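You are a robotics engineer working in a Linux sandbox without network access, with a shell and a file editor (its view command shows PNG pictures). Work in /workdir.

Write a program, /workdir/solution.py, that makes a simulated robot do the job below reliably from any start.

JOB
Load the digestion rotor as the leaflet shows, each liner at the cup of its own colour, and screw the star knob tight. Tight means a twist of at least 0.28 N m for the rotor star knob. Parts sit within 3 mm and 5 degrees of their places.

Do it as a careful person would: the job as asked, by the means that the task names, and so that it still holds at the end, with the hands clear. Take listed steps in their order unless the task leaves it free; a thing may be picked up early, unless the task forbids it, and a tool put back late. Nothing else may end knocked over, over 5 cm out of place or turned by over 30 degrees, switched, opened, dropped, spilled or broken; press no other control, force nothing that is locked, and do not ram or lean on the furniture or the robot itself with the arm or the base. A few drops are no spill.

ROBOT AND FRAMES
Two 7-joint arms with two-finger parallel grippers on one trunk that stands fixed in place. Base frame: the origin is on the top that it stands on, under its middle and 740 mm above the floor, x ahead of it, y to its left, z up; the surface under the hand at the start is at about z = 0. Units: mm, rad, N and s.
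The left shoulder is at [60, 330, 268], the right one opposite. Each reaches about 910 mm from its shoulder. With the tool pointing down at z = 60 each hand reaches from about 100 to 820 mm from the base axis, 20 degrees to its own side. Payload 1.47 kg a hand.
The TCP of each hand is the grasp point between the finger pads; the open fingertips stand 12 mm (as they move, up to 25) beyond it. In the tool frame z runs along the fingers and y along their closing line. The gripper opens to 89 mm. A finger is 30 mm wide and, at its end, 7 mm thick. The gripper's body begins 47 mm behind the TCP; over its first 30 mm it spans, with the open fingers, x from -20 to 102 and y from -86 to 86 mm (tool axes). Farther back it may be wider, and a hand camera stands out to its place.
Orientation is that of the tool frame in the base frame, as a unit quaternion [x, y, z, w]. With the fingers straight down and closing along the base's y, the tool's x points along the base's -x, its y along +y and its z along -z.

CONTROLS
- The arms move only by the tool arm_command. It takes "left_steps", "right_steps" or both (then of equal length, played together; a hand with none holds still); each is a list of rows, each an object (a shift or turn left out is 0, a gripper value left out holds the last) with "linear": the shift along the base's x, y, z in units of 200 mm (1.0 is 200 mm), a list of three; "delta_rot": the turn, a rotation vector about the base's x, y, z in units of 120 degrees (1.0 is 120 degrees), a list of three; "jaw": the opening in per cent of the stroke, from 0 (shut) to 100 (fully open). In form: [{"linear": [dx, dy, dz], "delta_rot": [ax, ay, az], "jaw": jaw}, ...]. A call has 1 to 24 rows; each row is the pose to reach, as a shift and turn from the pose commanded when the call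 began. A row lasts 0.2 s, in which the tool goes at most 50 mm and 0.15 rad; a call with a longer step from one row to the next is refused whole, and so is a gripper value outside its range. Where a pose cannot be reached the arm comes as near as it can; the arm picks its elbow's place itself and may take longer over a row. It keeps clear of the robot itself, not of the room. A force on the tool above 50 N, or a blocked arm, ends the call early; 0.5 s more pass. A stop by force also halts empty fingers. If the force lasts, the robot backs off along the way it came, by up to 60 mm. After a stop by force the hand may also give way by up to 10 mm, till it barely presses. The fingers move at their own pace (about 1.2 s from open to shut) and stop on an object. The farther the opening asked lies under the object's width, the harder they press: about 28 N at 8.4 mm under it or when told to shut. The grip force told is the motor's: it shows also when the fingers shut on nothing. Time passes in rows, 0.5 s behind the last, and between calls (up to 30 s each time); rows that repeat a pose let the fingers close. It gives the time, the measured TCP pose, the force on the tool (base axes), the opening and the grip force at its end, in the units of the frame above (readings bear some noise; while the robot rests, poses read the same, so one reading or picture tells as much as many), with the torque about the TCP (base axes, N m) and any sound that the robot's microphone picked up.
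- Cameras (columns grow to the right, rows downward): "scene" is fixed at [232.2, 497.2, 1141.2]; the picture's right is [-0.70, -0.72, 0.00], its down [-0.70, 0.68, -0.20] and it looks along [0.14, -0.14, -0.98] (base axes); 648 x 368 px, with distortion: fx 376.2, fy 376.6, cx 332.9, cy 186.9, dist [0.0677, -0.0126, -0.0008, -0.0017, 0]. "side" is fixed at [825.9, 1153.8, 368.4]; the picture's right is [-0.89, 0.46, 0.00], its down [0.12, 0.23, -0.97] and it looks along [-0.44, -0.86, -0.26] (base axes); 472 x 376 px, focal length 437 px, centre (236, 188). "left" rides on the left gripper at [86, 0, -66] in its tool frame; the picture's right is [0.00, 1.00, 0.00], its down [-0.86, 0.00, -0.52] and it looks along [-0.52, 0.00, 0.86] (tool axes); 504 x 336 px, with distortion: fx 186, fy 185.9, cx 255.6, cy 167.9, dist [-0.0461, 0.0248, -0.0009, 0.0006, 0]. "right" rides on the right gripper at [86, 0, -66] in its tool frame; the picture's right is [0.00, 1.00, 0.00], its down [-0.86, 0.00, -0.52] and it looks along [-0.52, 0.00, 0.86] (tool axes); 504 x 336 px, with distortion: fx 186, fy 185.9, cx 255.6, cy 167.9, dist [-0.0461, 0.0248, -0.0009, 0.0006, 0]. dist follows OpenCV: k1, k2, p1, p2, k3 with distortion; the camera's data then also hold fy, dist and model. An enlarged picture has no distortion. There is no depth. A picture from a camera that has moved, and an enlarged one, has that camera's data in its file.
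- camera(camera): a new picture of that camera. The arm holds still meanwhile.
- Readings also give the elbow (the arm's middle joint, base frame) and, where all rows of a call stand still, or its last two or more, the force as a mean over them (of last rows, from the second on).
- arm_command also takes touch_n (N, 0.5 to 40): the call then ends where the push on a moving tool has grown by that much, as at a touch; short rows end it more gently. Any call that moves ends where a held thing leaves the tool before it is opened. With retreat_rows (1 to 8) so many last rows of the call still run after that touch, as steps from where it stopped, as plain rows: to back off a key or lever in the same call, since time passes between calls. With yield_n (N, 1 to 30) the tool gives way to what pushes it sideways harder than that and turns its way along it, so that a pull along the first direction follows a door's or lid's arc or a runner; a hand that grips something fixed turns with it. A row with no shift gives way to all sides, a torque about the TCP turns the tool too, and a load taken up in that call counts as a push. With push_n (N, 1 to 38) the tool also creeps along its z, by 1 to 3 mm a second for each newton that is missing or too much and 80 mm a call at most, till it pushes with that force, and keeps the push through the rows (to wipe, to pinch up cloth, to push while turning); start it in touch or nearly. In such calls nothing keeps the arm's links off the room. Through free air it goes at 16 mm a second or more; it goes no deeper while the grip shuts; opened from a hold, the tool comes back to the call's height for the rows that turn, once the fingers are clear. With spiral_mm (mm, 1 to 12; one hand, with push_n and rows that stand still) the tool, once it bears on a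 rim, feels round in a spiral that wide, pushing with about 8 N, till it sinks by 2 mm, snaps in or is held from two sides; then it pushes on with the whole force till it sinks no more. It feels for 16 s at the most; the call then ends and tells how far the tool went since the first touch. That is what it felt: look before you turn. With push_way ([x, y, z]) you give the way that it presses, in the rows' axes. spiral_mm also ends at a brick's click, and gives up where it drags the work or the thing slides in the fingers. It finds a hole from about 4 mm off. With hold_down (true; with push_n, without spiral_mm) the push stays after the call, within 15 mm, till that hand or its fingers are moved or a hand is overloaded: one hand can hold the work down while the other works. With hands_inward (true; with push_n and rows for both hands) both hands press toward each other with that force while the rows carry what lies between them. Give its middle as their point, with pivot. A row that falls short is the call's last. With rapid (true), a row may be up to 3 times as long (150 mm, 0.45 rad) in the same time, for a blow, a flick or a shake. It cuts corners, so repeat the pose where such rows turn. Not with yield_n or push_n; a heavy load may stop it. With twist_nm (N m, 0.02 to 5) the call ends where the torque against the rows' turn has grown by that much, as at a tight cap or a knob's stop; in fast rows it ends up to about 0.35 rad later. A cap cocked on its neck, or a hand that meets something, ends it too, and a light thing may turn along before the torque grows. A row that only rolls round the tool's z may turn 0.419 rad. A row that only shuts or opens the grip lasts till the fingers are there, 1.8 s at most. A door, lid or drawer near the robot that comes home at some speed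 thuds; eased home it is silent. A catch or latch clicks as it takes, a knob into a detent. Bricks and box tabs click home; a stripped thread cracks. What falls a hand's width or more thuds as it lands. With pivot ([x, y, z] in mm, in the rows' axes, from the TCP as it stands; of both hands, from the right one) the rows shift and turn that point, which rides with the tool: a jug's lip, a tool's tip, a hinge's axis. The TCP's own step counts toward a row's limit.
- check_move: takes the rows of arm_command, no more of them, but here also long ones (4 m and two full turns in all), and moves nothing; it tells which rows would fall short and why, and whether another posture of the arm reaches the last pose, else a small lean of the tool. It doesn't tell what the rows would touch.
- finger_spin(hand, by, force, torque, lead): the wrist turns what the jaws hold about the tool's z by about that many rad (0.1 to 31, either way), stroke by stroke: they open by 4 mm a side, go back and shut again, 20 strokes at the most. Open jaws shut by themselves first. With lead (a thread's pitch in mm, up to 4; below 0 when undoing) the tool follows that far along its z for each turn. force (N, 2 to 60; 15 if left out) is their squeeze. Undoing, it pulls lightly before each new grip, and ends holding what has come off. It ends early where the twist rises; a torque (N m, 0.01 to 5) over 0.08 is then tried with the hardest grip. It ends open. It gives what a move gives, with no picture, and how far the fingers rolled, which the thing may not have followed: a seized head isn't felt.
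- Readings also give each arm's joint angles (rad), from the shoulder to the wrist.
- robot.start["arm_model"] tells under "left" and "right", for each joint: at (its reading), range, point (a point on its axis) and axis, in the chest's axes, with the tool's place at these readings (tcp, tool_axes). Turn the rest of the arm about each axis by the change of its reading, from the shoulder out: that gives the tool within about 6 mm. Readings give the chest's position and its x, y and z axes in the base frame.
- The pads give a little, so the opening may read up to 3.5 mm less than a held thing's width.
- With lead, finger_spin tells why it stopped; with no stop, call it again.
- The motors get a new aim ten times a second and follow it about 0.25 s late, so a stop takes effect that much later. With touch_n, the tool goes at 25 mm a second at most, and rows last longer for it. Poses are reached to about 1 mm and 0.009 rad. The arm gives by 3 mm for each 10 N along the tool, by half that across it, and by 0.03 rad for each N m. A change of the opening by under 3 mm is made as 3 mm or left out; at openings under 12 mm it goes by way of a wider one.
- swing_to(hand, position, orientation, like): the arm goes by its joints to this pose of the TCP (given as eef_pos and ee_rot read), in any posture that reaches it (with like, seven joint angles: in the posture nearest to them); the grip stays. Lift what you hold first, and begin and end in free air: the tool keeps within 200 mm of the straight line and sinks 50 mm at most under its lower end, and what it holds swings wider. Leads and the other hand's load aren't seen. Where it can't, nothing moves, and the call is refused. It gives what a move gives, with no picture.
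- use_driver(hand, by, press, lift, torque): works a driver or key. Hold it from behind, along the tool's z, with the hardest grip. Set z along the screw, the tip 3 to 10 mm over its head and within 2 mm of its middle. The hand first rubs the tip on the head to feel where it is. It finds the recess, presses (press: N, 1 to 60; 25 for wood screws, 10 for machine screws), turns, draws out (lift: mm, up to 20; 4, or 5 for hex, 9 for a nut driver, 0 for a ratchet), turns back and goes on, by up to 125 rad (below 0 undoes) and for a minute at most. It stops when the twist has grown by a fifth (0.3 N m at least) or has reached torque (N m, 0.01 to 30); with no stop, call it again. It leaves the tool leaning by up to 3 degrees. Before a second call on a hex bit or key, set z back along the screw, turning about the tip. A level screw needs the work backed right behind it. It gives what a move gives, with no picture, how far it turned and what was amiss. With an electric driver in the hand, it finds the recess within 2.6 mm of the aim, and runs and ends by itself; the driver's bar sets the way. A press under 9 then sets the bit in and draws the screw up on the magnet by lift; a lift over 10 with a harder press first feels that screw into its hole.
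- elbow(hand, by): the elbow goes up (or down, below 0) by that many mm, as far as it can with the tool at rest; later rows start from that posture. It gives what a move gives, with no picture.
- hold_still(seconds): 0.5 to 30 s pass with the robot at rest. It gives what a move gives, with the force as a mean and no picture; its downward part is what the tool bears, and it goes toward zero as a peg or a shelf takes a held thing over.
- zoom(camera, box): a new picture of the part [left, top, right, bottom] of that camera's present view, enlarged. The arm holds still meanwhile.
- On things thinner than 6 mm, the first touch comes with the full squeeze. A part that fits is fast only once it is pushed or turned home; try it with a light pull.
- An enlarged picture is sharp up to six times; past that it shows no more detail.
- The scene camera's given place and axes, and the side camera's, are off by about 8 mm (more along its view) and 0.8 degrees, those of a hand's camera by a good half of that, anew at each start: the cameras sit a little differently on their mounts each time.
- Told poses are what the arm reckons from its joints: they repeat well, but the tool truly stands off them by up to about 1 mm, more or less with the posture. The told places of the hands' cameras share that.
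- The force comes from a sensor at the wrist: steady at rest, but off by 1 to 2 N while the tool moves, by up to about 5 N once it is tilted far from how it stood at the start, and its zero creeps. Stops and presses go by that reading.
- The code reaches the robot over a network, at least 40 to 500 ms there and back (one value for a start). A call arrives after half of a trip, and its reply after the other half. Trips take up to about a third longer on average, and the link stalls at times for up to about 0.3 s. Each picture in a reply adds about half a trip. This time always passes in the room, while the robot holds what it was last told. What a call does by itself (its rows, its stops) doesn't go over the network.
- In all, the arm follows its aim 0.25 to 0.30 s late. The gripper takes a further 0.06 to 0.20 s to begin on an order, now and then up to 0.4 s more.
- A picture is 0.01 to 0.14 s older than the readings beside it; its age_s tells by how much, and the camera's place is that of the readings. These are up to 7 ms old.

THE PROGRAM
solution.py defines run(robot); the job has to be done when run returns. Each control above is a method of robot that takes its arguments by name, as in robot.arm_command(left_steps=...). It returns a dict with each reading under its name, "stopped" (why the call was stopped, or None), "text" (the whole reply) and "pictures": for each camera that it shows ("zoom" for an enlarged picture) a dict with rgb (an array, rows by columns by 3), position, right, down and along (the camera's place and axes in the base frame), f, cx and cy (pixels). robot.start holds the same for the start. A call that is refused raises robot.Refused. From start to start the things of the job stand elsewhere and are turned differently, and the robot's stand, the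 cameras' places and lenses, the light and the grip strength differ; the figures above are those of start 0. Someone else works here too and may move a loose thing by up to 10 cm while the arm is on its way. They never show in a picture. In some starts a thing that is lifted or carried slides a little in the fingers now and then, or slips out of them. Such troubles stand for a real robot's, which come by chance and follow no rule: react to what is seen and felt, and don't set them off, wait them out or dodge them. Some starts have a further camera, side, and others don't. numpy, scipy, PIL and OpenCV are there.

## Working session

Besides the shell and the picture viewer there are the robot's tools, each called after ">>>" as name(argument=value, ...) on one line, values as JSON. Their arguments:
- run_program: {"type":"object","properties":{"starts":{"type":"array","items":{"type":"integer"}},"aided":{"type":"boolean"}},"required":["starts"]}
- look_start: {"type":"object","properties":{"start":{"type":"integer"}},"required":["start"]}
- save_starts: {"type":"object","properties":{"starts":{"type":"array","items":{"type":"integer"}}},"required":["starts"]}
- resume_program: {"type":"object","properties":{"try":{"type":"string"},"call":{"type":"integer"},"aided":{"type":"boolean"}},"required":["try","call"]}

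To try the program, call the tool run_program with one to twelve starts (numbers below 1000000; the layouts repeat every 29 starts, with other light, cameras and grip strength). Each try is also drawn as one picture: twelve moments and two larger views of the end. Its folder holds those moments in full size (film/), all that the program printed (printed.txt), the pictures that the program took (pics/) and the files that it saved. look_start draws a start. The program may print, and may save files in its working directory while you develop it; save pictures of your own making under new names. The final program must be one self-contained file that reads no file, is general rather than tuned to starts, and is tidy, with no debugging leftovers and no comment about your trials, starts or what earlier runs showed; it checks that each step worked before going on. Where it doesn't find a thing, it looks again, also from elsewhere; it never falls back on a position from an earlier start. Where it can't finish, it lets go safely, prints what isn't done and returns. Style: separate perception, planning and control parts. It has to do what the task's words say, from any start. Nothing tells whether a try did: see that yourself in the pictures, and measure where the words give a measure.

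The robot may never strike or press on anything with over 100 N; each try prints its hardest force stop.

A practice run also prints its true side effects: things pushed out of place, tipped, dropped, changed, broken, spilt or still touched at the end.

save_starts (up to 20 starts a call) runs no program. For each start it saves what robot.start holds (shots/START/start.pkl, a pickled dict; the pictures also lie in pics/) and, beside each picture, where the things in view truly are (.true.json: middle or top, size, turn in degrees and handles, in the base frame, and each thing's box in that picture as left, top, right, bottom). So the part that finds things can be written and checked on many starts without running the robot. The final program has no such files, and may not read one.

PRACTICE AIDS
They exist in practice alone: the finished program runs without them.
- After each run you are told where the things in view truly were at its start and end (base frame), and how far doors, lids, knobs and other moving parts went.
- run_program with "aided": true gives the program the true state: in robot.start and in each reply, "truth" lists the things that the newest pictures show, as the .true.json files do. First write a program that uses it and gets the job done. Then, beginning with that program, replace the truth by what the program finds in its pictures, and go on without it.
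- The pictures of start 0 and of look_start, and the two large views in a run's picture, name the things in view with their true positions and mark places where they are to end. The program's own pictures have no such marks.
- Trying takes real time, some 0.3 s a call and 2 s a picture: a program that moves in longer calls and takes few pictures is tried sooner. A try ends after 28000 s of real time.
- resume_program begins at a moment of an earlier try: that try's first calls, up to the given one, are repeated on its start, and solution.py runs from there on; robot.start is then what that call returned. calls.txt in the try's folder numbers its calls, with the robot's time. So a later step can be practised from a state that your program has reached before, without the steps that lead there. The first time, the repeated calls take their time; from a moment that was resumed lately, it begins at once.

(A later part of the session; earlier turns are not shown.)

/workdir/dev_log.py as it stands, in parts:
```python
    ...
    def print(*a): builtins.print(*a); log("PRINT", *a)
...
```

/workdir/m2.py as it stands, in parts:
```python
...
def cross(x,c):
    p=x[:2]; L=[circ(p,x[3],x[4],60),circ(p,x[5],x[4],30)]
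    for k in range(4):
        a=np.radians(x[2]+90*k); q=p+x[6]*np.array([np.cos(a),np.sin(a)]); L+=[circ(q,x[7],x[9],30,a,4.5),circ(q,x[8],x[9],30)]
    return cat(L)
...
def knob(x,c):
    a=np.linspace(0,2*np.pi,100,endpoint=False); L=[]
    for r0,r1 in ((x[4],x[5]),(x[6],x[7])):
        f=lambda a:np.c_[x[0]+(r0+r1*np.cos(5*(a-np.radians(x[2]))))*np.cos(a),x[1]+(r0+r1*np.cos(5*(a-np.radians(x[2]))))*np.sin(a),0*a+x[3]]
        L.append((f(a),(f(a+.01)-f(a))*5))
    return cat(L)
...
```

>>> run_program(starts=[406,407,408,409,410,411,412,413,414,415,416,417])

```text
start 406: the program ran to its end; ended at 822 s after 435 calls; force stops 0; side effects: none; picture: runs/093_start406/film.png
truly, at the start (base frame, mm): digestion rotor middle [406.0, 163.0, 84.0], turned 47.0 degrees; pressure sleeve middle [552.0, 249.0, 42.0], turned -98.0 degrees; red banded liner middle [303.0, 27.0, 52.0], turned 50.0 degrees; liner lid middle [488.0, 283.0, 14.0], turned -3.0 degrees; pressure sleeve middle [302.0, 374.0, 42.0], turned -142.0 degrees; yellow banded liner middle [229.0, 87.0, 52.0], turned -11.0 degrees; liner lid middle [419.0, 478.0, 14.0], turned 6.0 degrees; pressure sleeve middle [450.0, 351.0, 42.0], turned -161.0 degrees; green banded liner middle [277.0, -40.0, 52.0], turned -52.0 degrees; liner lid middle [206.0, 327.0, 14.0], turned 115.0 degrees; pressure sleeve middle [725.0, 315.0, 42.0], turned -88.0 degrees; blue banded liner middle [143.0, 120.0, 52.0], turned 31.0 degrees; liner lid middle [280.0, 224.0, 14.0], turned 34.0 degrees; rotor clamping cross middle [706.0, 495.0, 15.0], turned 27.0 degrees; rotor star knob middle [183.0, -108.0, 11.0], turned 150.0 degrees; leaflet middle [552.0, -7.0, 133.0], turned -137.0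 degrees
truly, at the end (base frame, mm): digestion rotor middle [406.0, 162.0, 84.0], turned 47.0 degrees; pressure sleeve middle [350.0, 161.0, 56.0], turned 137.0 degrees; red banded liner middle [408.0, 106.0, 66.0], turned 46.0 degrees; liner lid middle [350.0, 161.0, 124.0], turned -102.0 degrees; pressure sleeve middle [408.0, 106.0, 56.0], turned 152.0 degrees; yellow banded liner middle [462.0, 164.0, 66.0], turned 34.0 degrees; liner lid middle [404.0, 218.0, 124.0], turned 28.0 degrees; pressure sleeve middle [403.0, 218.0, 56.0], turned -69.0 degrees; green banded liner middle [403.0, 218.0, 66.0], turned 68.0 degrees; liner lid middle [462.0, 164.0, 124.0], turned 87.0 degrees; pressure sleeve middle [462.0, 164.0, 56.0], turned -116.0 degrees; blue banded liner middle [349.0, 161.0, 66.0], turned -41.0 degrees; liner lid middle [408.0, 106.0, 124.0], turned 76.0 degrees; rotor clamping cross middle [406.0, 162.0, 138.0], turned -43.0 degrees; rotor star knob middle [406.0, 162.0, 164.0], turned -136.0 degrees
The rotor is loaded and the knob tightened to 0.45 N m.

start 407: the program ran to its end; ended at 715 s after 486 calls; force stops 0; side effects: none; picture: runs/093_start407/film.png
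truly, at the start (base frame, mm): digestion rotor middle [336.0, 193.0, 84.0], turned -132.0 degrees; pressure sleeve middle [496.0, 238.0, 42.0], turned -4.0 degrees; red banded liner middle [236.0, -89.0, 52.0], turned 44.0 degrees; liner lid middle [356.0, 376.0, 14.0], turned 165.0 degrees; pressure sleeve middle [533.0, 303.0, 42.0], turned -30.0 degrees; yellow banded liner middle [215.0, 96.0, 52.0], turned -148.0 degrees; liner lid middle [438.0, 307.0, 14.0], turned -30.0 degrees; pressure sleeve middle [542.0, 187.0, 42.0], turned 139.0 degrees; green banded liner middle [123.0, 57.0, 52.0], turned -40.0 degrees; liner lid middle [390.0, 59.0, 14.0], turned 121.0 degrees; pressure sleeve middle [337.0, 451.0, 42.0], turned -69.0 degrees; blue banded liner middle [114.0, 133.0, 52.0], turned -116.0 degrees; liner lid middle [153.0, 222.0, 14.0], turned 66.0 degrees; rotor clamping cross middle [479.0, 631.0, 15.0], turned 141.0 degrees; rotor star knob middle [241.0, 17.0, 11.0], turned 155.0 degrees; leaflet middle [546.0, -8.0, 133.0], turned -135.0 degrees
truly, at the end (base frame, mm): digestion rotor middle [335.0, 193.0, 84.0], turned -133.0 degrees; pressure sleeve middle [279.0, 191.0, 56.0], turned -72.0 degrees; red banded liner middle [333.0, 249.0, 66.0], turned 165.0 degrees; liner lid middle [338.0, 136.0, 124.0], turned 117.0 degrees; pressure sleeve middle [333.0, 249.0, 56.0], turned 52.0 degrees; yellow banded liner middle [279.0, 191.0, 66.0], turned 125.0 degrees; liner lid middle [334.0, 249.0, 124.0], turned 2.0 degrees; pressure sleeve middle [391.0, 195.0, 56.0], turned 112.0 degrees; green banded liner middle [337.0, 136.0, 66.0], turned -24.0 degrees; liner lid middle [279.0, 191.0, 124.0], turned 4.0 degrees; pressure sleeve middle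 [337.0, 136.0, 56.0], turned -177.0 degrees; blue banded liner middle [391.0, 195.0, 66.0], turned -64.0 degrees; liner lid middle [392.0, 195.0, 124.0], turned 88.0 degrees; rotor clamping cross middle [335.0, 193.0, 138.0], turned 47.0 degrees; rotor star knob middle [335.0, 193.0, 164.0], turned -177.0 degrees
lid at the yellow cup: a move was stopped: stopped in row 4 (left hand): the held thing left the tool; the commanded pose is now the measured one
The rotor is loaded and the knob tightened to 0.47 N m.

start 408: the program ran to its end; ended at 731 s after 478 calls; force stops 0; side effects: none; picture: runs/093_start408/film.png
truly, at the start (base frame, mm): digestion rotor middle [339.0, 198.0, 84.0], turned -135.0 degrees; pressure sleeve middle [267.0, 48.0, 42.0], turned 168.0 degrees; red banded liner middle [271.0, -95.0, 52.0], turned 158.0 degrees; liner lid middle [272.0, 341.0, 14.0], turned 38.0 degrees; pressure sleeve middle [301.0, 503.0, 42.0], turned -25.0 degrees; yellow banded liner middle [217.0, 104.0, 52.0], turned -4.0 degrees; liner lid middle [507.0, 274.0, 14.0], turned 132.0 degrees; pressure sleeve middle [445.0, 303.0, 42.0], turned -81.0 degrees; green banded liner middle [317.0, -45.0, 52.0], turned 24.0 degrees; liner lid middle [163.0, 254.0, 14.0], turned -144.0 degrees; pressure sleeve middle [526.0, 426.0, 42.0], turned 159.0 degrees; blue banded liner middle [106.0, 193.0, 52.0], turned -5.0 degrees; liner lid middle [24.0, -95.0, 14.0], turned 34.0 degrees; rotor clamping cross middle [721.0, 415.0, 15.0], turned 31.0 degrees; rotor star knob middle [142.0, -45.0, 11.0], turned -79.0 degrees; leaflet middle [558.0, 2.0, 133.0], turned -134.0 degrees
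truly, at the end (base frame, mm): digestion rotor middle [339.0, 198.0, 84.0], turned -135.0 degrees; pressure sleeve middle [339.0, 142.0, 56.0], turned 118.0 degrees; red banded liner middle [340.0, 254.0, 66.0], turned -71.0 degrees; liner lid middle [340.0, 254.0, 124.0], turned 58.0 degrees; pressure sleeve middle [395.0, 198.0, 56.0], turned -85.0 degrees; yellow banded liner middle [283.0, 198.0, 66.0], turned -96.0 degrees; liner lid middle [283.0, 198.0, 124.0], turned 32.0 degrees; pressure sleeve middle [339.0, 254.0, 56.0], turned 9.0 degrees; green banded liner middle [340.0, 142.0, 66.0], turned 23.0 degrees; liner lid middle [395.0, 198.0, 124.0], turned -94.0 degrees; pressure sleeve middle [283.0, 198.0, 56.0], turned -2.0 degrees; blue banded liner middle [395.0, 198.0, 66.0], turned 46.0 degrees; liner lid middle [340.0, 142.0, 124.0], turned 34.0 degrees; rotor clamping cross middle [340.0, 198.0, 138.0], turned 45.0 degrees; rotor star knob middle [339.0, 198.0, 164.0], turned -25.0 degrees
The rotor is loaded and the knob tightened to 0.46 N m.

start 409: the program ran to its end; ended at 696 s after 461 calls; force stops 0; side effects: none; picture: runs/093_start409/film.png
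truly, at the start (base frame, mm): digestion rotor middle [339.0, 198.0, 84.0], turned -135.0 degrees; pressure sleeve middle [319.0, 436.0, 42.0], turned 86.0 degrees; red banded liner middle [193.0, -14.0, 52.0], turned 94.0 degrees; liner lid middle [399.0, 346.0, 14.0], turned 152.0 degrees; pressure sleeve middle [387.0, 481.0, 42.0], turned -102.0 degrees; yellow banded liner middle [269.0, 50.0, 52.0], turned 16.0 degrees; liner lid middle [142.0, 196.0, 14.0], turned 92.0 degrees; pressure sleeve middle [487.0, 340.0, 42.0], turned -98.0 degrees; green banded liner middle [335.0, 18.0, 52.0], turned 132.0 degrees; liner lid middle [396.0, 51.0, 14.0], turned 94.0 degrees; pressure sleeve middle [523.0, 266.0, 42.0], turned -66.0 degrees; blue banded liner middle [161.0, 68.0, 52.0], turned 166.0 degrees; liner lid middle [457.0, 116.0, 14.0], turned -74.0 degrees; rotor clamping cross middle [631.0, 401.0, 15.0], turned -18.0 degrees; rotor star knob middle [107.0, -77.0, 11.0], turned -36.0 degrees; leaflet middle [540.0, -17.0, 133.0], turned -133.0 degrees
truly, at the end (base frame, mm): digestion rotor middle [339.0, 198.0, 84.0], turned -135.0 degrees; pressure sleeve middle [396.0, 198.0, 56.0], turned 66.0 degrees; red banded liner middle [340.0, 254.0, 66.0], turned -135.0 degrees; liner lid middle [340.0, 141.0, 124.0], turned 112.0 degrees; pressure sleeve middle [340.0, 142.0, 56.0], turned 138.0 degrees; yellow banded liner middle [284.0, 198.0, 66.0], turned -70.0 degrees; liner lid middle [396.0, 198.0, 124.0], turned 131.0 degrees; pressure sleeve middle [340.0, 254.0, 56.0], turned -18.0 degrees; green banded liner middle [339.0, 141.0, 66.0], turned 126.0 degrees; liner lid middle [284.0, 198.0, 124.0], turned -6.0 degrees; pressure sleeve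 middle [284.0, 198.0, 56.0], turned 164.0 degrees; blue banded liner middle [396.0, 197.0, 66.0], turned -146.0 degrees; liner lid middle [340.0, 254.0, 124.0], turned -45.0 degrees; rotor clamping cross middle [340.0, 198.0, 138.0], turned -45.0 degrees; rotor star knob middle [339.0, 198.0, 164.0], turned 48.0 degrees
The rotor is loaded and the knob tightened to 0.46 N m.

start 410: the program ran to its end; ended at 819 s after 514 calls; force stops 0; side effects: none; picture: runs/093_start410/film.png
truly, at the start (base frame, mm): digestion rotor middle [263.0, 273.0, 84.0], turned 152.0 degrees; pressure sleeve middle [559.0, 261.0, 42.0], turned 129.0 degrees; red banded liner middle [95.0, -30.0, 52.0], turned 14.0 degrees; liner lid middle [455.0, 187.0, 14.0], turned -34.0 degrees; pressure sleeve middle [481.0, 125.0, 42.0], turned -132.0 degrees; yellow banded liner middle [140.0, 132.0, 52.0], turned 84.0 degrees; liner lid middle [489.0, 237.0, 14.0], turned -40.0 degrees; pressure sleeve middle [414.0, 477.0, 42.0], turned -141.0 degrees; green banded liner middle [277.0, -21.0, 52.0], turned -131.0 degrees; liner lid middle [402.0, 68.0, 14.0], turned -89.0 degrees; pressure sleeve middle [345.0, 119.0, 42.0], turned 149.0 degrees; blue banded liner middle [175.0, 21.0, 52.0], turned -97.0 degrees; liner lid middle [204.0, 83.0, 14.0], turned -169.0 degrees; rotor clamping cross middle [502.0, 378.0, 15.0], turned 25.0 degrees; rotor star knob middle [158.0, -89.0, 11.0], turned -35.0 degrees; leaflet middle [487.0, -63.0, 133.0], turned -135.0 degrees
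truly, at the end (base frame, mm): digestion rotor middle [263.0, 273.0, 84.0], turned 151.0 degrees; pressure sleeve middle [316.0, 288.0, 56.0], turned 156.0 degrees; red banded liner middle [317.0, 288.0, 66.0], turned 32.0 degrees; liner lid middle [317.0, 288.0, 124.0], turned -27.0 degrees; pressure sleeve middle [209.0, 257.0, 56.0], turned -155.0 degrees; yellow banded liner middle [248.0, 326.0, 66.0], turned -135.0 degrees; liner lid middle [280.0, 218.0, 124.0], turned -54.0 degrees; pressure sleeve middle [279.0, 219.0, 56.0], turned 166.0 degrees; green banded liner middle [209.0, 256.0, 66.0], turned 142.0 degrees; liner lid middle [209.0, 256.0, 124.0], turned -173.0 degrees; pressure sleeve middle [248.0, 326.0, 56.0], turned -104.0 degrees; blue banded liner middle [279.0, 218.0, 66.0], turned -64.0 degrees; liner lid middle [248.0, 326.0, 124.0], turned -83.0 degrees; rotor clamping cross middle [263.0, 273.0, 138.0], turned -29.0 degrees; rotor star knob middle [263.0, 273.0, 164.0], turned 53.0 degrees
sleeve at the green cup: a move was stopped: stopped in row 8 (left hand): the held thing left the tool; the commanded pose is now the measured one
The rotor is loaded and the knob tightened to 0.45 N m.

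start 411: the program ran to its end; ended at 792 s after 507 calls; force stops 0; side effects: none; picture: runs/093_start411/film.png
truly, at the start (base frame, mm): digestion rotor middle [273.0, 273.0, 84.0], turned -37.0 degrees; pressure sleeve middle [444.0, 191.0, 42.0], turned -41.0 degrees; red banded liner middle [299.0, -135.0, 52.0], turned 17.0 degrees; liner lid middle [495.0, 394.0, 14.0], turned 142.0 degrees; pressure sleeve middle [394.0, 420.0, 42.0], turned -157.0 degrees; yellow banded liner middle [230.0, 16.0, 52.0], turned -136.0 degrees; liner lid middle [414.0, 100.0, 14.0], turned 135.0 degrees; pressure sleeve middle [476.0, 303.0, 42.0], turned -126.0 degrees; green banded liner middle [341.0, 24.0, 52.0], turned 2.0 degrees; liner lid middle [366.0, 147.0, 14.0], turned -35.0 degrees; pressure sleeve middle [736.0, 240.0, 42.0], turned 134.0 degrees; blue banded liner middle [182.0, -25.0, 52.0], turned 49.0 degrees; liner lid middle [117.0, 193.0, 14.0], turned -104.0 degrees; rotor clamping cross middle [760.0, 418.0, 15.0], turned 116.0 degrees; rotor star knob middle [162.0, -134.0, 11.0], turned 6.0 degrees; leaflet middle [547.0, 14.0, 133.0], turned -137.0 degrees
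truly, at the end (base frame, mm): digestion rotor middle [273.0, 273.0, 84.0], turned -37.0 degrees; pressure sleeve middle [329.0, 280.0, 56.0], turned -24.0 degrees; red banded liner middle [217.0, 266.0, 66.0], turned 111.0 degrees; liner lid middle [280.0, 217.0, 124.0], turned 98.0 degrees; pressure sleeve middle [217.0, 265.0, 56.0], turned 100.0 degrees; yellow banded liner middle [279.0, 217.0, 66.0], turned -34.0 degrees; liner lid middle [266.0, 329.0, 124.0], turned 160.0 degrees; pressure sleeve middle [280.0, 217.0, 56.0], turned 161.0 degrees; green banded liner middle [328.0, 280.0, 66.0], turned -38.0 degrees; liner lid middle [217.0, 265.0, 124.0], turned -98.0 degrees; pressure sleeve middle [265.0, 329.0, 56.0], turned 89.0 degrees; blue banded liner middle [266.0, 328.0, 66.0], turned -108.0 degrees; liner lid middle [329.0, 280.0, 124.0], turned -56.0 degrees; rotor clamping cross middle [273.0, 273.0, 138.0], turned -128.0 degrees; rotor star knob middle [273.0, 273.0, 164.0], turned 97.0 degrees
The rotor is loaded and the knob tightened to 0.47 N m.

start 412: the program ran to its end; ended at 856 s after 473 calls; force stops 0; side effects: none; picture: runs/093_start412/film.png
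truly, at the start (base frame, mm): digestion rotor middle [333.0, 281.0, 84.0], turned -4.0 degrees; pressure sleeve middle [94.0, 245.0, 42.0], turned 168.0 degrees; red banded liner middle [402.0, 52.0, 52.0], turned -44.0 degrees; liner lid middle [201.0, 568.0, 14.0], turned 46.0 degrees; pressure sleeve middle [166.0, 312.0, 42.0], turned -7.0 degrees; yellow banded liner middle [337.0, 112.0, 52.0], turned -136.0 degrees; liner lid middle [163.0, 227.0, 14.0], turned 8.0 degrees; pressure sleeve middle [258.0, 460.0, 42.0], turned -120.0 degrees; green banded liner middle [405.0, 137.0, 52.0], turned -53.0 degrees; liner lid middle [71.0, 154.0, 14.0], turned 60.0 degrees; pressure sleeve middle [510.0, 554.0, 42.0], turned -63.0 degrees; blue banded liner middle [268.0, 60.0, 52.0], turned -174.0 degrees; liner lid middle [457.0, -62.0, 14.0], turned 103.0 degrees; rotor clamping cross middle [248.0, 680.0, 15.0], turned -89.0 degrees; rotor star knob middle [230.0, -28.0, 11.0], turned -87.0 degrees; weighing paper box middle [628.0, -320.0, 25.0], turned -84.0 degrees
truly, at the end (base frame, mm): digestion rotor middle [333.0, 281.0, 84.0], turned -4.0 degrees; pressure sleeve middle [376.0, 318.0, 56.0], turned -110.0 degrees; red banded liner middle [291.0, 244.0, 66.0], turned -103.0 degrees; liner lid middle [297.0, 324.0, 124.0], turned 57.0 degrees; pressure sleeve middle [370.0, 238.0, 56.0], turned -6.0 degrees; yellow banded liner middle [370.0, 238.0, 66.0], turned -105.0 degrees; liner lid middle [370.0, 238.0, 124.0], turned 39.0 degrees; pressure sleeve middle [291.0, 244.0, 56.0], turned 81.0 degrees; green banded liner middle [376.0, 317.0, 66.0], turned -15.0 degrees; liner lid middle [376.0, 317.0, 124.0], turned 131.0 degrees; pressure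 sleeve middle [296.0, 324.0, 56.0], turned -3.0 degrees; blue banded liner middle [296.0, 324.0, 66.0], turned -33.0 degrees; liner lid middle [291.0, 243.0, 124.0], turned 64.0 degrees; rotor clamping cross middle [334.0, 281.0, 138.0], turned 176.0 degrees; rotor star knob middle [333.0, 281.0, 164.0], turned 7.0 degrees
The rotor is loaded and the knob tightened to 0.49 N m.

start 413: the program ran to its end; ended at 842 s after 465 calls; force stops 0; side effects: none; picture: runs/093_start413/film.png
truly, at the start (base frame, mm): digestion rotor middle [316.0, 218.0, 84.0], turned -134.0 degrees; pressure sleeve middle [475.0, 258.0, 42.0], turned -18.0 degrees; red banded liner middle [244.0, -77.0, 52.0], turned -40.0 degrees; liner lid middle [144.0, 202.0, 14.0], turned 0.0 degrees; pressure sleeve middle [495.0, 583.0, 42.0], turned 145.0 degrees; yellow banded liner middle [398.0, 52.0, 52.0], turned -145.0 degrees; liner lid middle [564.0, 216.0, 14.0], turned -47.0 degrees; pressure sleeve middle [526.0, 378.0, 42.0], turned -127.0 degrees; green banded liner middle [268.0, 60.0, 52.0], turned -161.0 degrees; liner lid middle [453.0, 359.0, 14.0], turned -137.0 degrees; pressure sleeve middle [297.0, 415.0, 42.0], turned 116.0 degrees; blue banded liner middle [210.0, 23.0, 52.0], turned -2.0 degrees; liner lid middle [19.0, 174.0, 14.0], turned 29.0 degrees; rotor clamping cross middle [636.0, 459.0, 15.0], turned -139.0 degrees; rotor star knob middle [160.0, 97.0, 11.0], turned 82.0 degrees; leaflet middle [591.0, 27.0, 133.0], turned -133.0 degrees
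truly, at the end (base frame, mm): digestion rotor middle [315.0, 218.0, 84.0], turned -136.0 degrees; pressure sleeve middle [314.0, 161.0, 56.0], turned -59.0 degrees; red banded liner middle [315.0, 274.0, 66.0], turned 81.0 degrees; liner lid middle [372.0, 217.0, 124.0], turned 39.0 degrees; pressure sleeve middle [315.0, 274.0, 56.0], turned -167.0 degrees; yellow banded liner middle [258.0, 218.0, 66.0], turned 110.0 degrees; liner lid middle [259.0, 218.0, 124.0], turned -169.0 degrees; pressure sleeve middle [258.0, 218.0, 56.0], turned 92.0 degrees; green banded liner middle [314.0, 161.0, 66.0], turned 156.0 degrees; liner lid middle [315.0, 274.0, 124.0], turned -128.0 degrees; pressure sleeve middle [371.0, 217.0, 56.0], turned 95.0 degrees; blue banded liner middle [372.0, 218.0, 66.0], turned 36.0 degrees; liner lid middle [314.0, 161.0, 124.0], turned 117.0 degrees; rotor clamping cross middle [315.0, 218.0, 138.0], turned -136.0 degrees; rotor star knob middle [315.0, 218.0, 164.0], turned 150.0 degrees
The rotor is loaded and the knob tightened to 0.45 N m.

start 414: the program ran to its end; ended at 723 s after 502 calls; force stops 0; side effects: none; picture: runs/093_start414/film.png
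truly, at the start (base frame, mm): digestion rotor middle [348.0, 206.0, 84.0], turned -131.0 degrees; pressure sleeve middle [118.0, 213.0, 42.0], turned -32.0 degrees; red banded liner middle [194.0, -61.0, 52.0], turned -132.0 degrees; liner lid middle [665.0, 344.0, 14.0], turned -56.0 degrees; pressure sleeve middle [557.0, 395.0, 42.0], turned -90.0 degrees; yellow banded liner middle [232.0, 129.0, 52.0], turned -71.0 degrees; liner lid middle [324.0, 31.0, 14.0], turned -73.0 degrees; pressure sleeve middle [401.0, 413.0, 42.0], turned -140.0 degrees; green banded liner middle [247.0, 20.0, 52.0], turned 179.0 degrees; liner lid middle [56.0, 157.0, 14.0], turned -169.0 degrees; pressure sleeve middle [409.0, 62.0, 42.0], turned -27.0 degrees; blue banded liner middle [135.0, 83.0, 52.0], turned -71.0 degrees; liner lid middle [313.0, -44.0, 14.0], turned -142.0 degrees; rotor clamping cross middle [738.0, 529.0, 15.0], turned -93.0 degrees; rotor star knob middle [45.0, -79.0, 11.0], turned 40.0 degrees; leaflet middle [553.0, 2.0, 133.0], turned -133.0 degrees
truly, at the end (base frame, mm): digestion rotor middle [348.0, 206.0, 84.0], turned -131.0 degrees; pressure sleeve middle [404.0, 209.0, 56.0], turned 12.0 degrees; red banded liner middle [345.0, 261.0, 66.0], turned 5.0 degrees; liner lid middle [292.0, 202.0, 124.0], turned -172.0 degrees; pressure sleeve middle [345.0, 262.0, 56.0], turned -6.0 degrees; yellow banded liner middle [292.0, 203.0, 66.0], turned -166.0 degrees; liner lid middle [352.0, 150.0, 124.0], turned -60.0 degrees; pressure sleeve middle [352.0, 150.0, 56.0], turned 154.0 degrees; green banded liner middle [352.0, 150.0, 66.0], turned -179.0 degrees; liner lid middle [404.0, 209.0, 124.0], turned -125.0 degrees; pressure sleeve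 middle [292.0, 203.0, 56.0], turned 178.0 degrees; blue banded liner middle [404.0, 209.0, 66.0], turned -20.0 degrees; liner lid middle [345.0, 261.0, 124.0], turned -28.0 degrees; rotor clamping cross middle [349.0, 206.0, 138.0], turned -132.0 degrees; rotor star knob middle [348.0, 206.0, 164.0], turned 82.0 degrees
cross: the part is no longer where it was
The rotor is loaded and the knob tightened to 0.47 N m.

start 415: the program ran to its end; ended at 823 s after 537 calls; force stops 0; side effects: none; picture: runs/093_start415/film.png
truly, at the start (base frame, mm): digestion rotor middle [308.0, 208.0, 84.0], turned -147.0 degrees; pressure sleeve middle [565.0, 362.0, 42.0], turned -98.0 degrees; red banded liner middle [275.0, -99.0, 52.0], turned 28.0 degrees; liner lid middle [460.0, 517.0, 14.0], turned -128.0 degrees; pressure sleeve middle [453.0, 329.0, 42.0], turned 44.0 degrees; yellow banded liner middle [251.0, 24.0, 52.0], turned -151.0 degrees; liner lid middle [458.0, 121.0, 14.0], turned -163.0 degrees; pressure sleeve middle [661.0, 366.0, 42.0], turned 56.0 degrees; green banded liner middle [183.0, -18.0, 52.0], turned 132.0 degrees; liner lid middle [500.0, 267.0, 14.0], turned -18.0 degrees; pressure sleeve middle [591.0, 244.0, 42.0], turned -125.0 degrees; blue banded liner middle [75.0, 69.0, 52.0], turned 107.0 degrees; liner lid middle [148.0, 107.0, 14.0], turned 155.0 degrees; rotor clamping cross middle [628.0, 541.0, 15.0], turned 156.0 degrees; rotor star knob middle [89.0, -160.0, 11.0], turned -6.0 degrees; leaflet middle [557.0, 0.0, 133.0], turned -135.0 degrees
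truly, at the end (base frame, mm): digestion rotor middle [308.0, 208.0, 84.0], turned -148.0 degrees; pressure sleeve middle [254.0, 220.0, 56.0], turned 99.0 degrees; red banded liner middle [321.0, 262.0, 66.0], turned 135.0 degrees; liner lid middle [254.0, 220.0, 124.0], turned 69.0 degrees; pressure sleeve middle [321.0, 262.0, 56.0], turned 121.0 degrees; yellow banded liner middle [253.0, 220.0, 66.0], turned 106.0 degrees; liner lid middle [321.0, 262.0, 124.0], turned -166.0 degrees; pressure sleeve middle [295.0, 153.0, 56.0], turned -37.0 degrees; green banded liner middle [295.0, 153.0, 66.0], turned 137.0 degrees; liner lid middle [296.0, 153.0, 124.0], turned -52.0 degrees; pressure sleeve middle [363.0, 195.0, 56.0], turned -128.0 degrees; blue banded liner middle [363.0, 195.0, 66.0], turned 175.0 degrees; liner lid middle [363.0, 195.0, 124.0], turned -157.0 degrees; rotor clamping cross middle [309.0, 207.0, 138.0], turned 122.0 degrees; rotor star knob middle [308.0, 208.0, 164.0], turned -6.0 degrees
The rotor is loaded and the knob tightened to 0.45 N m.

start 416: the program ran to its end; ended at 739 s after 494 calls; force stops 0; side effects: none; picture: runs/093_start416/film.png
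truly, at the start (base frame, mm): digestion rotor middle [268.0, -314.0, 84.0], turned -85.0 degrees; pressure sleeve middle [55.0, -191.0, 42.0], turned -14.0 degrees; red banded liner middle [516.0, -553.0, 52.0], turned 91.0 degrees; liner lid middle [480.0, 27.0, 14.0], turned 24.0 degrees; pressure sleeve middle [441.0, -254.0, 42.0], turned -38.0 degrees; yellow banded liner middle [327.0, -488.0, 52.0], turned -135.0 degrees; liner lid middle [119.0, -125.0, 14.0], turned 67.0 degrees; pressure sleeve middle [402.0, -151.0, 42.0], turned -97.0 degrees; green banded liner middle [408.0, -521.0, 52.0], turned -70.0 degrees; liner lid middle [407.0, -408.0, 14.0], turned -27.0 degrees; pressure sleeve middle [222.0, -75.0, 42.0], turned 65.0 degrees; blue banded liner middle [246.0, -536.0, 52.0], turned -107.0 degrees; liner lid middle [244.0, -605.0, 14.0], turned 75.0 degrees; rotor clamping cross middle [142.0, 82.0, 15.0], turned -20.0 degrees; rotor star knob middle [448.0, -665.0, 11.0], turned 23.0 degrees; leaflet middle [592.0, -295.0, 133.0], turned -92.0 degrees
truly, at the end (base frame, mm): digestion rotor middle [268.0, -314.0, 84.0], turned -85.0 degrees; pressure sleeve middle [226.0, -278.0, 56.0], turned 6.0 degrees; red banded liner middle [226.0, -277.0, 66.0], turned 152.0 degrees; liner lid middle [305.0, -271.0, 124.0], turned -5.0 degrees; pressure sleeve middle [312.0, -350.0, 56.0], turned -79.0 degrees; yellow banded liner middle [233.0, -357.0, 66.0], turned 138.0 degrees; liner lid middle [312.0, -350.0, 124.0], turned -14.0 degrees; pressure sleeve middle [305.0, -271.0, 56.0], turned -107.0 degrees; green banded liner middle [312.0, -351.0, 66.0], turned -50.0 degrees; liner lid middle [233.0, -357.0, 124.0], turned -87.0 degrees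; pressure sleeve middle [232.0, -357.0, 56.0], turned -96.0 degrees; blue banded liner middle [305.0, -271.0, 66.0], turned -47.0 degrees; liner lid middle [225.0, -278.0, 124.0], turned -145.0 degrees; rotor clamping cross middle [269.0, -314.0, 138.0], turned -175.0 degrees; rotor star knob middle [268.0, -314.0, 164.0], turned 60.0 degrees
cross: the part is no longer where it was
The rotor is loaded and the knob tightened to 0.47 N m.

start 417: the program ran to its end; ended at 695 s after 466 calls; force stops 0; side effects: none; picture: runs/093_start417/film.png
truly, at the start (base frame, mm): digestion rotor middle [339.0, 173.0, 84.0], turned -136.0 degrees; pressure sleeve middle [519.0, 282.0, 42.0], turned -72.0 degrees; red banded liner middle [283.0, -123.0, 52.0], turned -7.0 degrees; liner lid middle [413.0, 410.0, 14.0], turned 63.0 degrees; pressure sleeve middle [473.0, 444.0, 42.0], turned -34.0 degrees; yellow banded liner middle [258.0, 58.0, 52.0], turned -120.0 degrees; liner lid middle [193.0, 393.0, 14.0], turned -107.0 degrees; pressure sleeve middle [399.0, 599.0, 42.0], turned 139.0 degrees; green banded liner middle [302.0, -15.0, 52.0], turned 84.0 degrees; liner lid middle [469.0, 225.0, 14.0], turned -36.0 degrees; pressure sleeve middle [449.0, 357.0, 42.0], turned -52.0 degrees; blue banded liner middle [68.0, 70.0, 52.0], turned 94.0 degrees; liner lid middle [45.0, 158.0, 14.0], turned 100.0 degrees; rotor clamping cross middle [635.0, 462.0, 15.0], turned 161.0 degrees; rotor star knob middle [239.0, -71.0, 11.0], turned 163.0 degrees; leaflet middle [562.0, 5.0, 133.0], turned -132.0 degrees
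truly, at the end (base frame, mm): digestion rotor middle [339.0, 173.0, 84.0], turned -136.0 degrees; pressure sleeve middle [340.0, 229.0, 56.0], turned 17.0 degrees; red banded liner middle [340.0, 230.0, 66.0], turned 30.0 degrees; liner lid middle [341.0, 229.0, 124.0], turned 82.0 degrees; pressure sleeve middle [284.0, 174.0, 56.0], turned 165.0 degrees; yellow banded liner middle [284.0, 173.0, 66.0], turned 151.0 degrees; liner lid middle [396.0, 172.0, 124.0], turned -157.0 degrees; pressure sleeve middle [396.0, 172.0, 56.0], turned 88.0 degrees; green banded liner middle [338.0, 117.0, 66.0], turned 85.0 degrees; liner lid middle [284.0, 173.0, 124.0], turned -156.0 degrees; pressure sleeve middle [338.0, 117.0, 56.0], turned -133.0 degrees; blue banded liner middle [396.0, 173.0, 66.0], turned 162.0 degrees; liner lid middle [339.0, 117.0, 124.0], turned 119.0 degrees; rotor clamping cross middle [340.0, 173.0, 138.0], turned 134.0 degrees; rotor star knob middle [339.0, 173.0, 164.0], turned -148.0 degrees
The rotor is loaded and the knob tightened to 0.47 N m.
```

```bash
cd /workdir && cat chk.py | head -60; ls runs/093_start407 runs/093_start412
```

```text
"""summary of a batch from its logs"""
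import sys,glob,re
for d in sorted(glob.glob('runs/%s_start*'%sys.argv[1])):
    t=open(d+'/printed.txt').read()
    print(d[5:], 'OK' if 'is loaded' in t else 'FAIL', 'slips',t.count('left the'), 'ARM' if 'ARM' in t else '', 'Traceback' if 'Traceback' in open(d+'/log.txt').read() else '')
runs/093_start407:
calls.txt
film
film.png
pics
printed.txt
solution.py

runs/093_start412:
calls.txt
film
film.png
pics
printed.txt
solution.py
```

View /workdir/runs/093_start407/film.png

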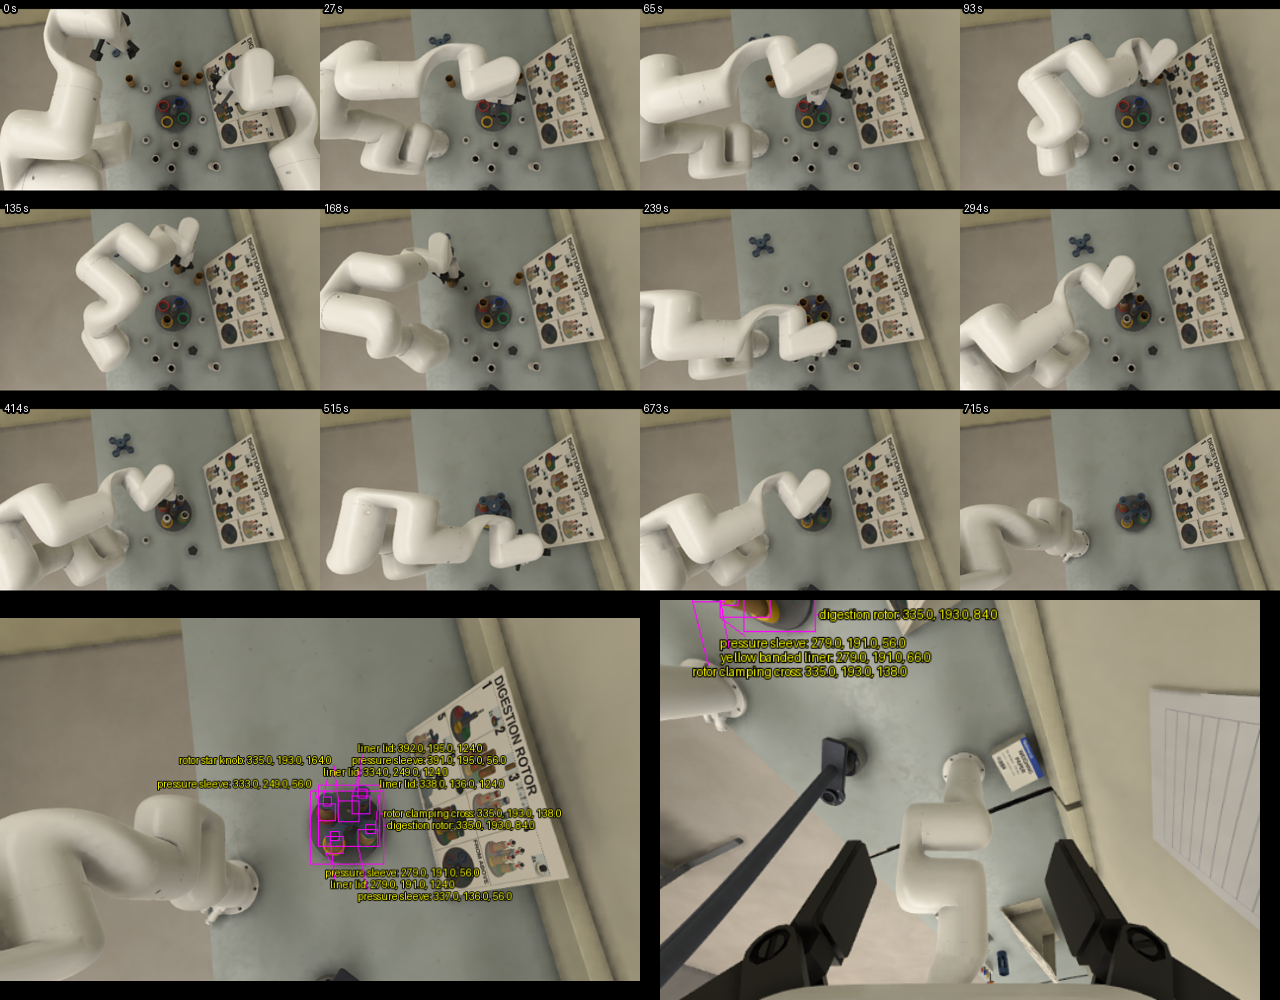

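```bash
cd /workdir && cat > verify.py <<'EOF'
"""checks pasted true end places against the job's tolerances"""
import numpy as np, sys
OFF={'red':-135,'yellow':-45,'green':45,'blue':135}
def check(name, rotor, turn, sleeves, liners, lids, cross, knob):
    c=np.array(rotor,float)
    cups={k:c+56*np.array([np.cos(np.radians(turn+a)),np.sin(np.radians(turn+a))]) for k,a in OFF.items()}
    def worst(parts,z):
        return max(min(np.hypot(np.linalg.norm(np.array(p[:2])-q),p[2]-z) for p in parts) for q in cups.values())
    li=max(np.hypot(np.linalg.norm(np.array(p[:2])-cups[k]),p[2]-66) for k,p in zip(OFF,liners))
    cr=np.hypot(np.linalg.norm(np.array(cross[:2])-c),cross[2]-138); ct=abs((cross[3]-turn+45)%90-45)
    kn=np.hypot(np.linalg.norm(np.array(knob[:2])-c),knob[2]-164)
    e=[worst(sleeves,56),li,worst(lids,124),cr,kn]
    print(name,'sleeve %.1f liner %.1f lid %.1f cross %.1f knob %.1f mm'%tuple(e),'cross turn %d deg'%ct,'OK' if max(e)<=3 and ct<=5 else 'BAD')
def z(ps,h): return [(x,y,h) for x,y in ps]
EOF
cat > v093.py <<'EOF'
from verify import *
check(406,(406,162),47,z([(350,161),(408,106),(403,218),(462,164)],56),z([(408,106),(462,164),(403,218),(349,161)],66),z([(350,161),(404,218),(462,164),(408,106)],124),(406,162,138,-43),(406,162,164))
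check(407,(335,193),-133,z([(279,191),(333,249),(391,195),(337,136)],56),z([(333,249),(279,191),(337,136),(391,195)],66),z([(338,136),(334,249),(279,191),(392,195)],124),(335,193,138,47),(335,193,164))
check(408,(339,198),-135,z([(339,142),(395,198),(339,254),(283,198)],56),z([(340,254),(283,198),(340,142),(395,198)],66),z([(340,254),(283,198),(395,198),(340,142)],124),(340,198,138,45),(339,198,164))
check(409,(339,198),-135,z([(396,198),(340,142),(340,254),(284,198)],56),z([(340,254),(284,198),(339,141),(396,197)],66),z([(340,141),(396,198),(284,198),(340,254)],124),(340,198,138,-45),(339,198,164))
check(410,(263,273),151,z([(316,288),(209,257),(279,219),(248,326)],56),z([(317,288),(248,326),(209,256),(279,218)],66),z([(317,288),(280,218),(209,256),(248,326)],124),(263,273,138,-29),(263,273,164))
check(411,(273,273),-37,z([(329,280),(217,265),(280,217),(265,329)],56),z([(217,266),(279,217),(328,280),(266,328)],66),z([(280,217),(266,329),(217,265),(329,280)],124),(273,273,138,-128),(273,273,164))
check(412,(333,281),-4,z([(376,318),(370,238),(291,244),(296,324)],56),z([(291,244),(370,238),(376,317),(296,324)],66),z([(297,324),(370,238),(376,317),(291,243)],124),(334,281,138,176),(333,281,164))
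check(413,(315,218),-136,z([(314,161),(315,274),(258,218),(371,217)],56),z([(315,274),(258,218),(314,161),(372,218)],66),z([(372,217),(259,218),(315,274),(314,161)],124),(315,218,138,-136),(315,218,164))
check(414,(348,206),-131,z([(404,209),(345,262),(352,150),(292,203)],56),z([(345,261),(292,203),(352,150),(404,209)],66),z([(292,202),(352,150),(404,209),(345,261)],124),(349,206,138,-132),(348,206,164))
check(415,(308,208),-148,z([(254,220),(321,262),(295,153),(363,195)],56),z([(321,262),(253,220),(295,153),(363,195)],66),z([(254,220),(321,262),(296,153),(363,195)],124),(309,207,138,122),(308,208,164))
check(416,(268,-314),-85,z([(226,-278),(312,-350),(305,-271),(232,-357)],56),z([(226,-277),(233,-357),(312,-351),(305,-271)],66),z([(305,-271),(312,-350),(233,-357),(225,-278)],124),(269,-314,138,-175),(268,-314,164))
check(417,(339,173),-136,z([(340,229),(284,174),(396,172),(338,117)],56),z([(340,230),(284,173),(338,117),(396,173)],66),z([(341,229),(396,172),(284,173),(339,117)],124),(340,173,138,134),(339,173,164))
EOF
python3 v093.py; grep -nE "open\(|pickle|np\.load|imread|imwrite|truth|start [0-9]|TODO|debug" solution.py | head; sed -n 1,40p solution.py
```

```text
406 sleeve 1.0 liner 1.4 lid 1.0 cross 0.0 knob 0.0 mm cross turn 0 deg OK
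407 sleeve 1.0 liner 1.0 lid 1.5 cross 0.0 knob 0.0 mm cross turn 0 deg OK
408 sleeve 0.0 liner 1.0 lid 1.0 cross 1.0 knob 0.0 mm cross turn 0 deg OK
409 sleeve 1.0 liner 1.4 lid 1.4 cross 1.0 knob 0.0 mm cross turn 0 deg OK
410 sleeve 0.9 liner 1.6 lid 2.0 cross 0.0 knob 0.0 mm cross turn 0 deg OK
411 sleeve 1.0 liner 1.9 lid 1.0 cross 0.0 knob 0.0 mm cross turn 1 deg OK
412 sleeve 0.8 liner 1.0 lid 1.3 cross 1.0 knob 0.0 mm cross turn 0 deg OK
413 sleeve 1.4 liner 1.4 lid 1.0 cross 0.0 knob 0.0 mm cross turn 0 deg OK
414 sleeve 0.9 liner 1.3 lid 1.3 cross 1.0 knob 0.0 mm cross turn 1 deg OK
415 sleeve 0.8 liner 0.7 lid 0.8 cross 1.4 knob 0.0 mm cross turn 0 deg OK
416 sleeve 1.1 liner 1.5 lid 1.1 cross 1.0 knob 0.0 mm cross turn 0 deg OK
417 sleeve 1.0 liner 1.4 lid 1.4 cross 1.0 knob 0.0 mm cross turn 0 deg OK
"""Load the digestion rotor: sleeves, liners, lids, clamping cross, then the star knob.

The file has five parts: the things and their sizes, perception, planning, control, and the job.
Lengths are in mm, angles in rad, forces in N; places are in the robot's base frame.
"""
import itertools
from collections import Counter
from contextlib import contextmanager, suppress
from copy import copy
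from dataclasses import dataclass, replace
from functools import lru_cache

import cv2
import numpy as np
from scipy.optimize import linear_sum_assignment, minimize
from scipy.spatial.transform import Rotation

# ======================================================================================
# The things and their sizes
# ======================================================================================

UP = np.array([0.0, 0.0, 1.0])
HUES = {"red": 2.0, "yellow": 46.0, "green": 140.0, "blue": 220.0}

PLATE_RADIUS, PLATE_TOP = 90.3, 12.0
PLATE_FLOOR = 14.0   # of the underside of a part that stands on the plate
CUP_CIRCLE, CUP_OUTER, CUP_INNER, CUP_TOP = 56.15, 26.6, 22.2, 35.9
POST_RADIUS, POST_TOP = 14.0, 121.5
SPINDLE_RADIUS, SPINDLE_TIP, SPINDLE_TOP = 5.0, 4.1, 167.2
THREAD_LENGTH, THREAD_PITCH = 8.8, 1.5
LEAFLET_WIDTH, LEAFLET_LENGTH, LEAFLET_LEAN = 420.0, 300.0, np.radians(30)
WALL_BEHIND_LEAFLET, WALL_LEFT_OF_LEAFLET = 200.0, 1080.0   # the bench stands in a corner


def turn(angle):
    """The rotation matrix of a turn about the vertical."""
    c, s = np.cos(angle), np.sin(angle)
    return np.array([[c, -s, 0.0], [s, c, 0.0], [0.0, 0.0, 1.0]])
```

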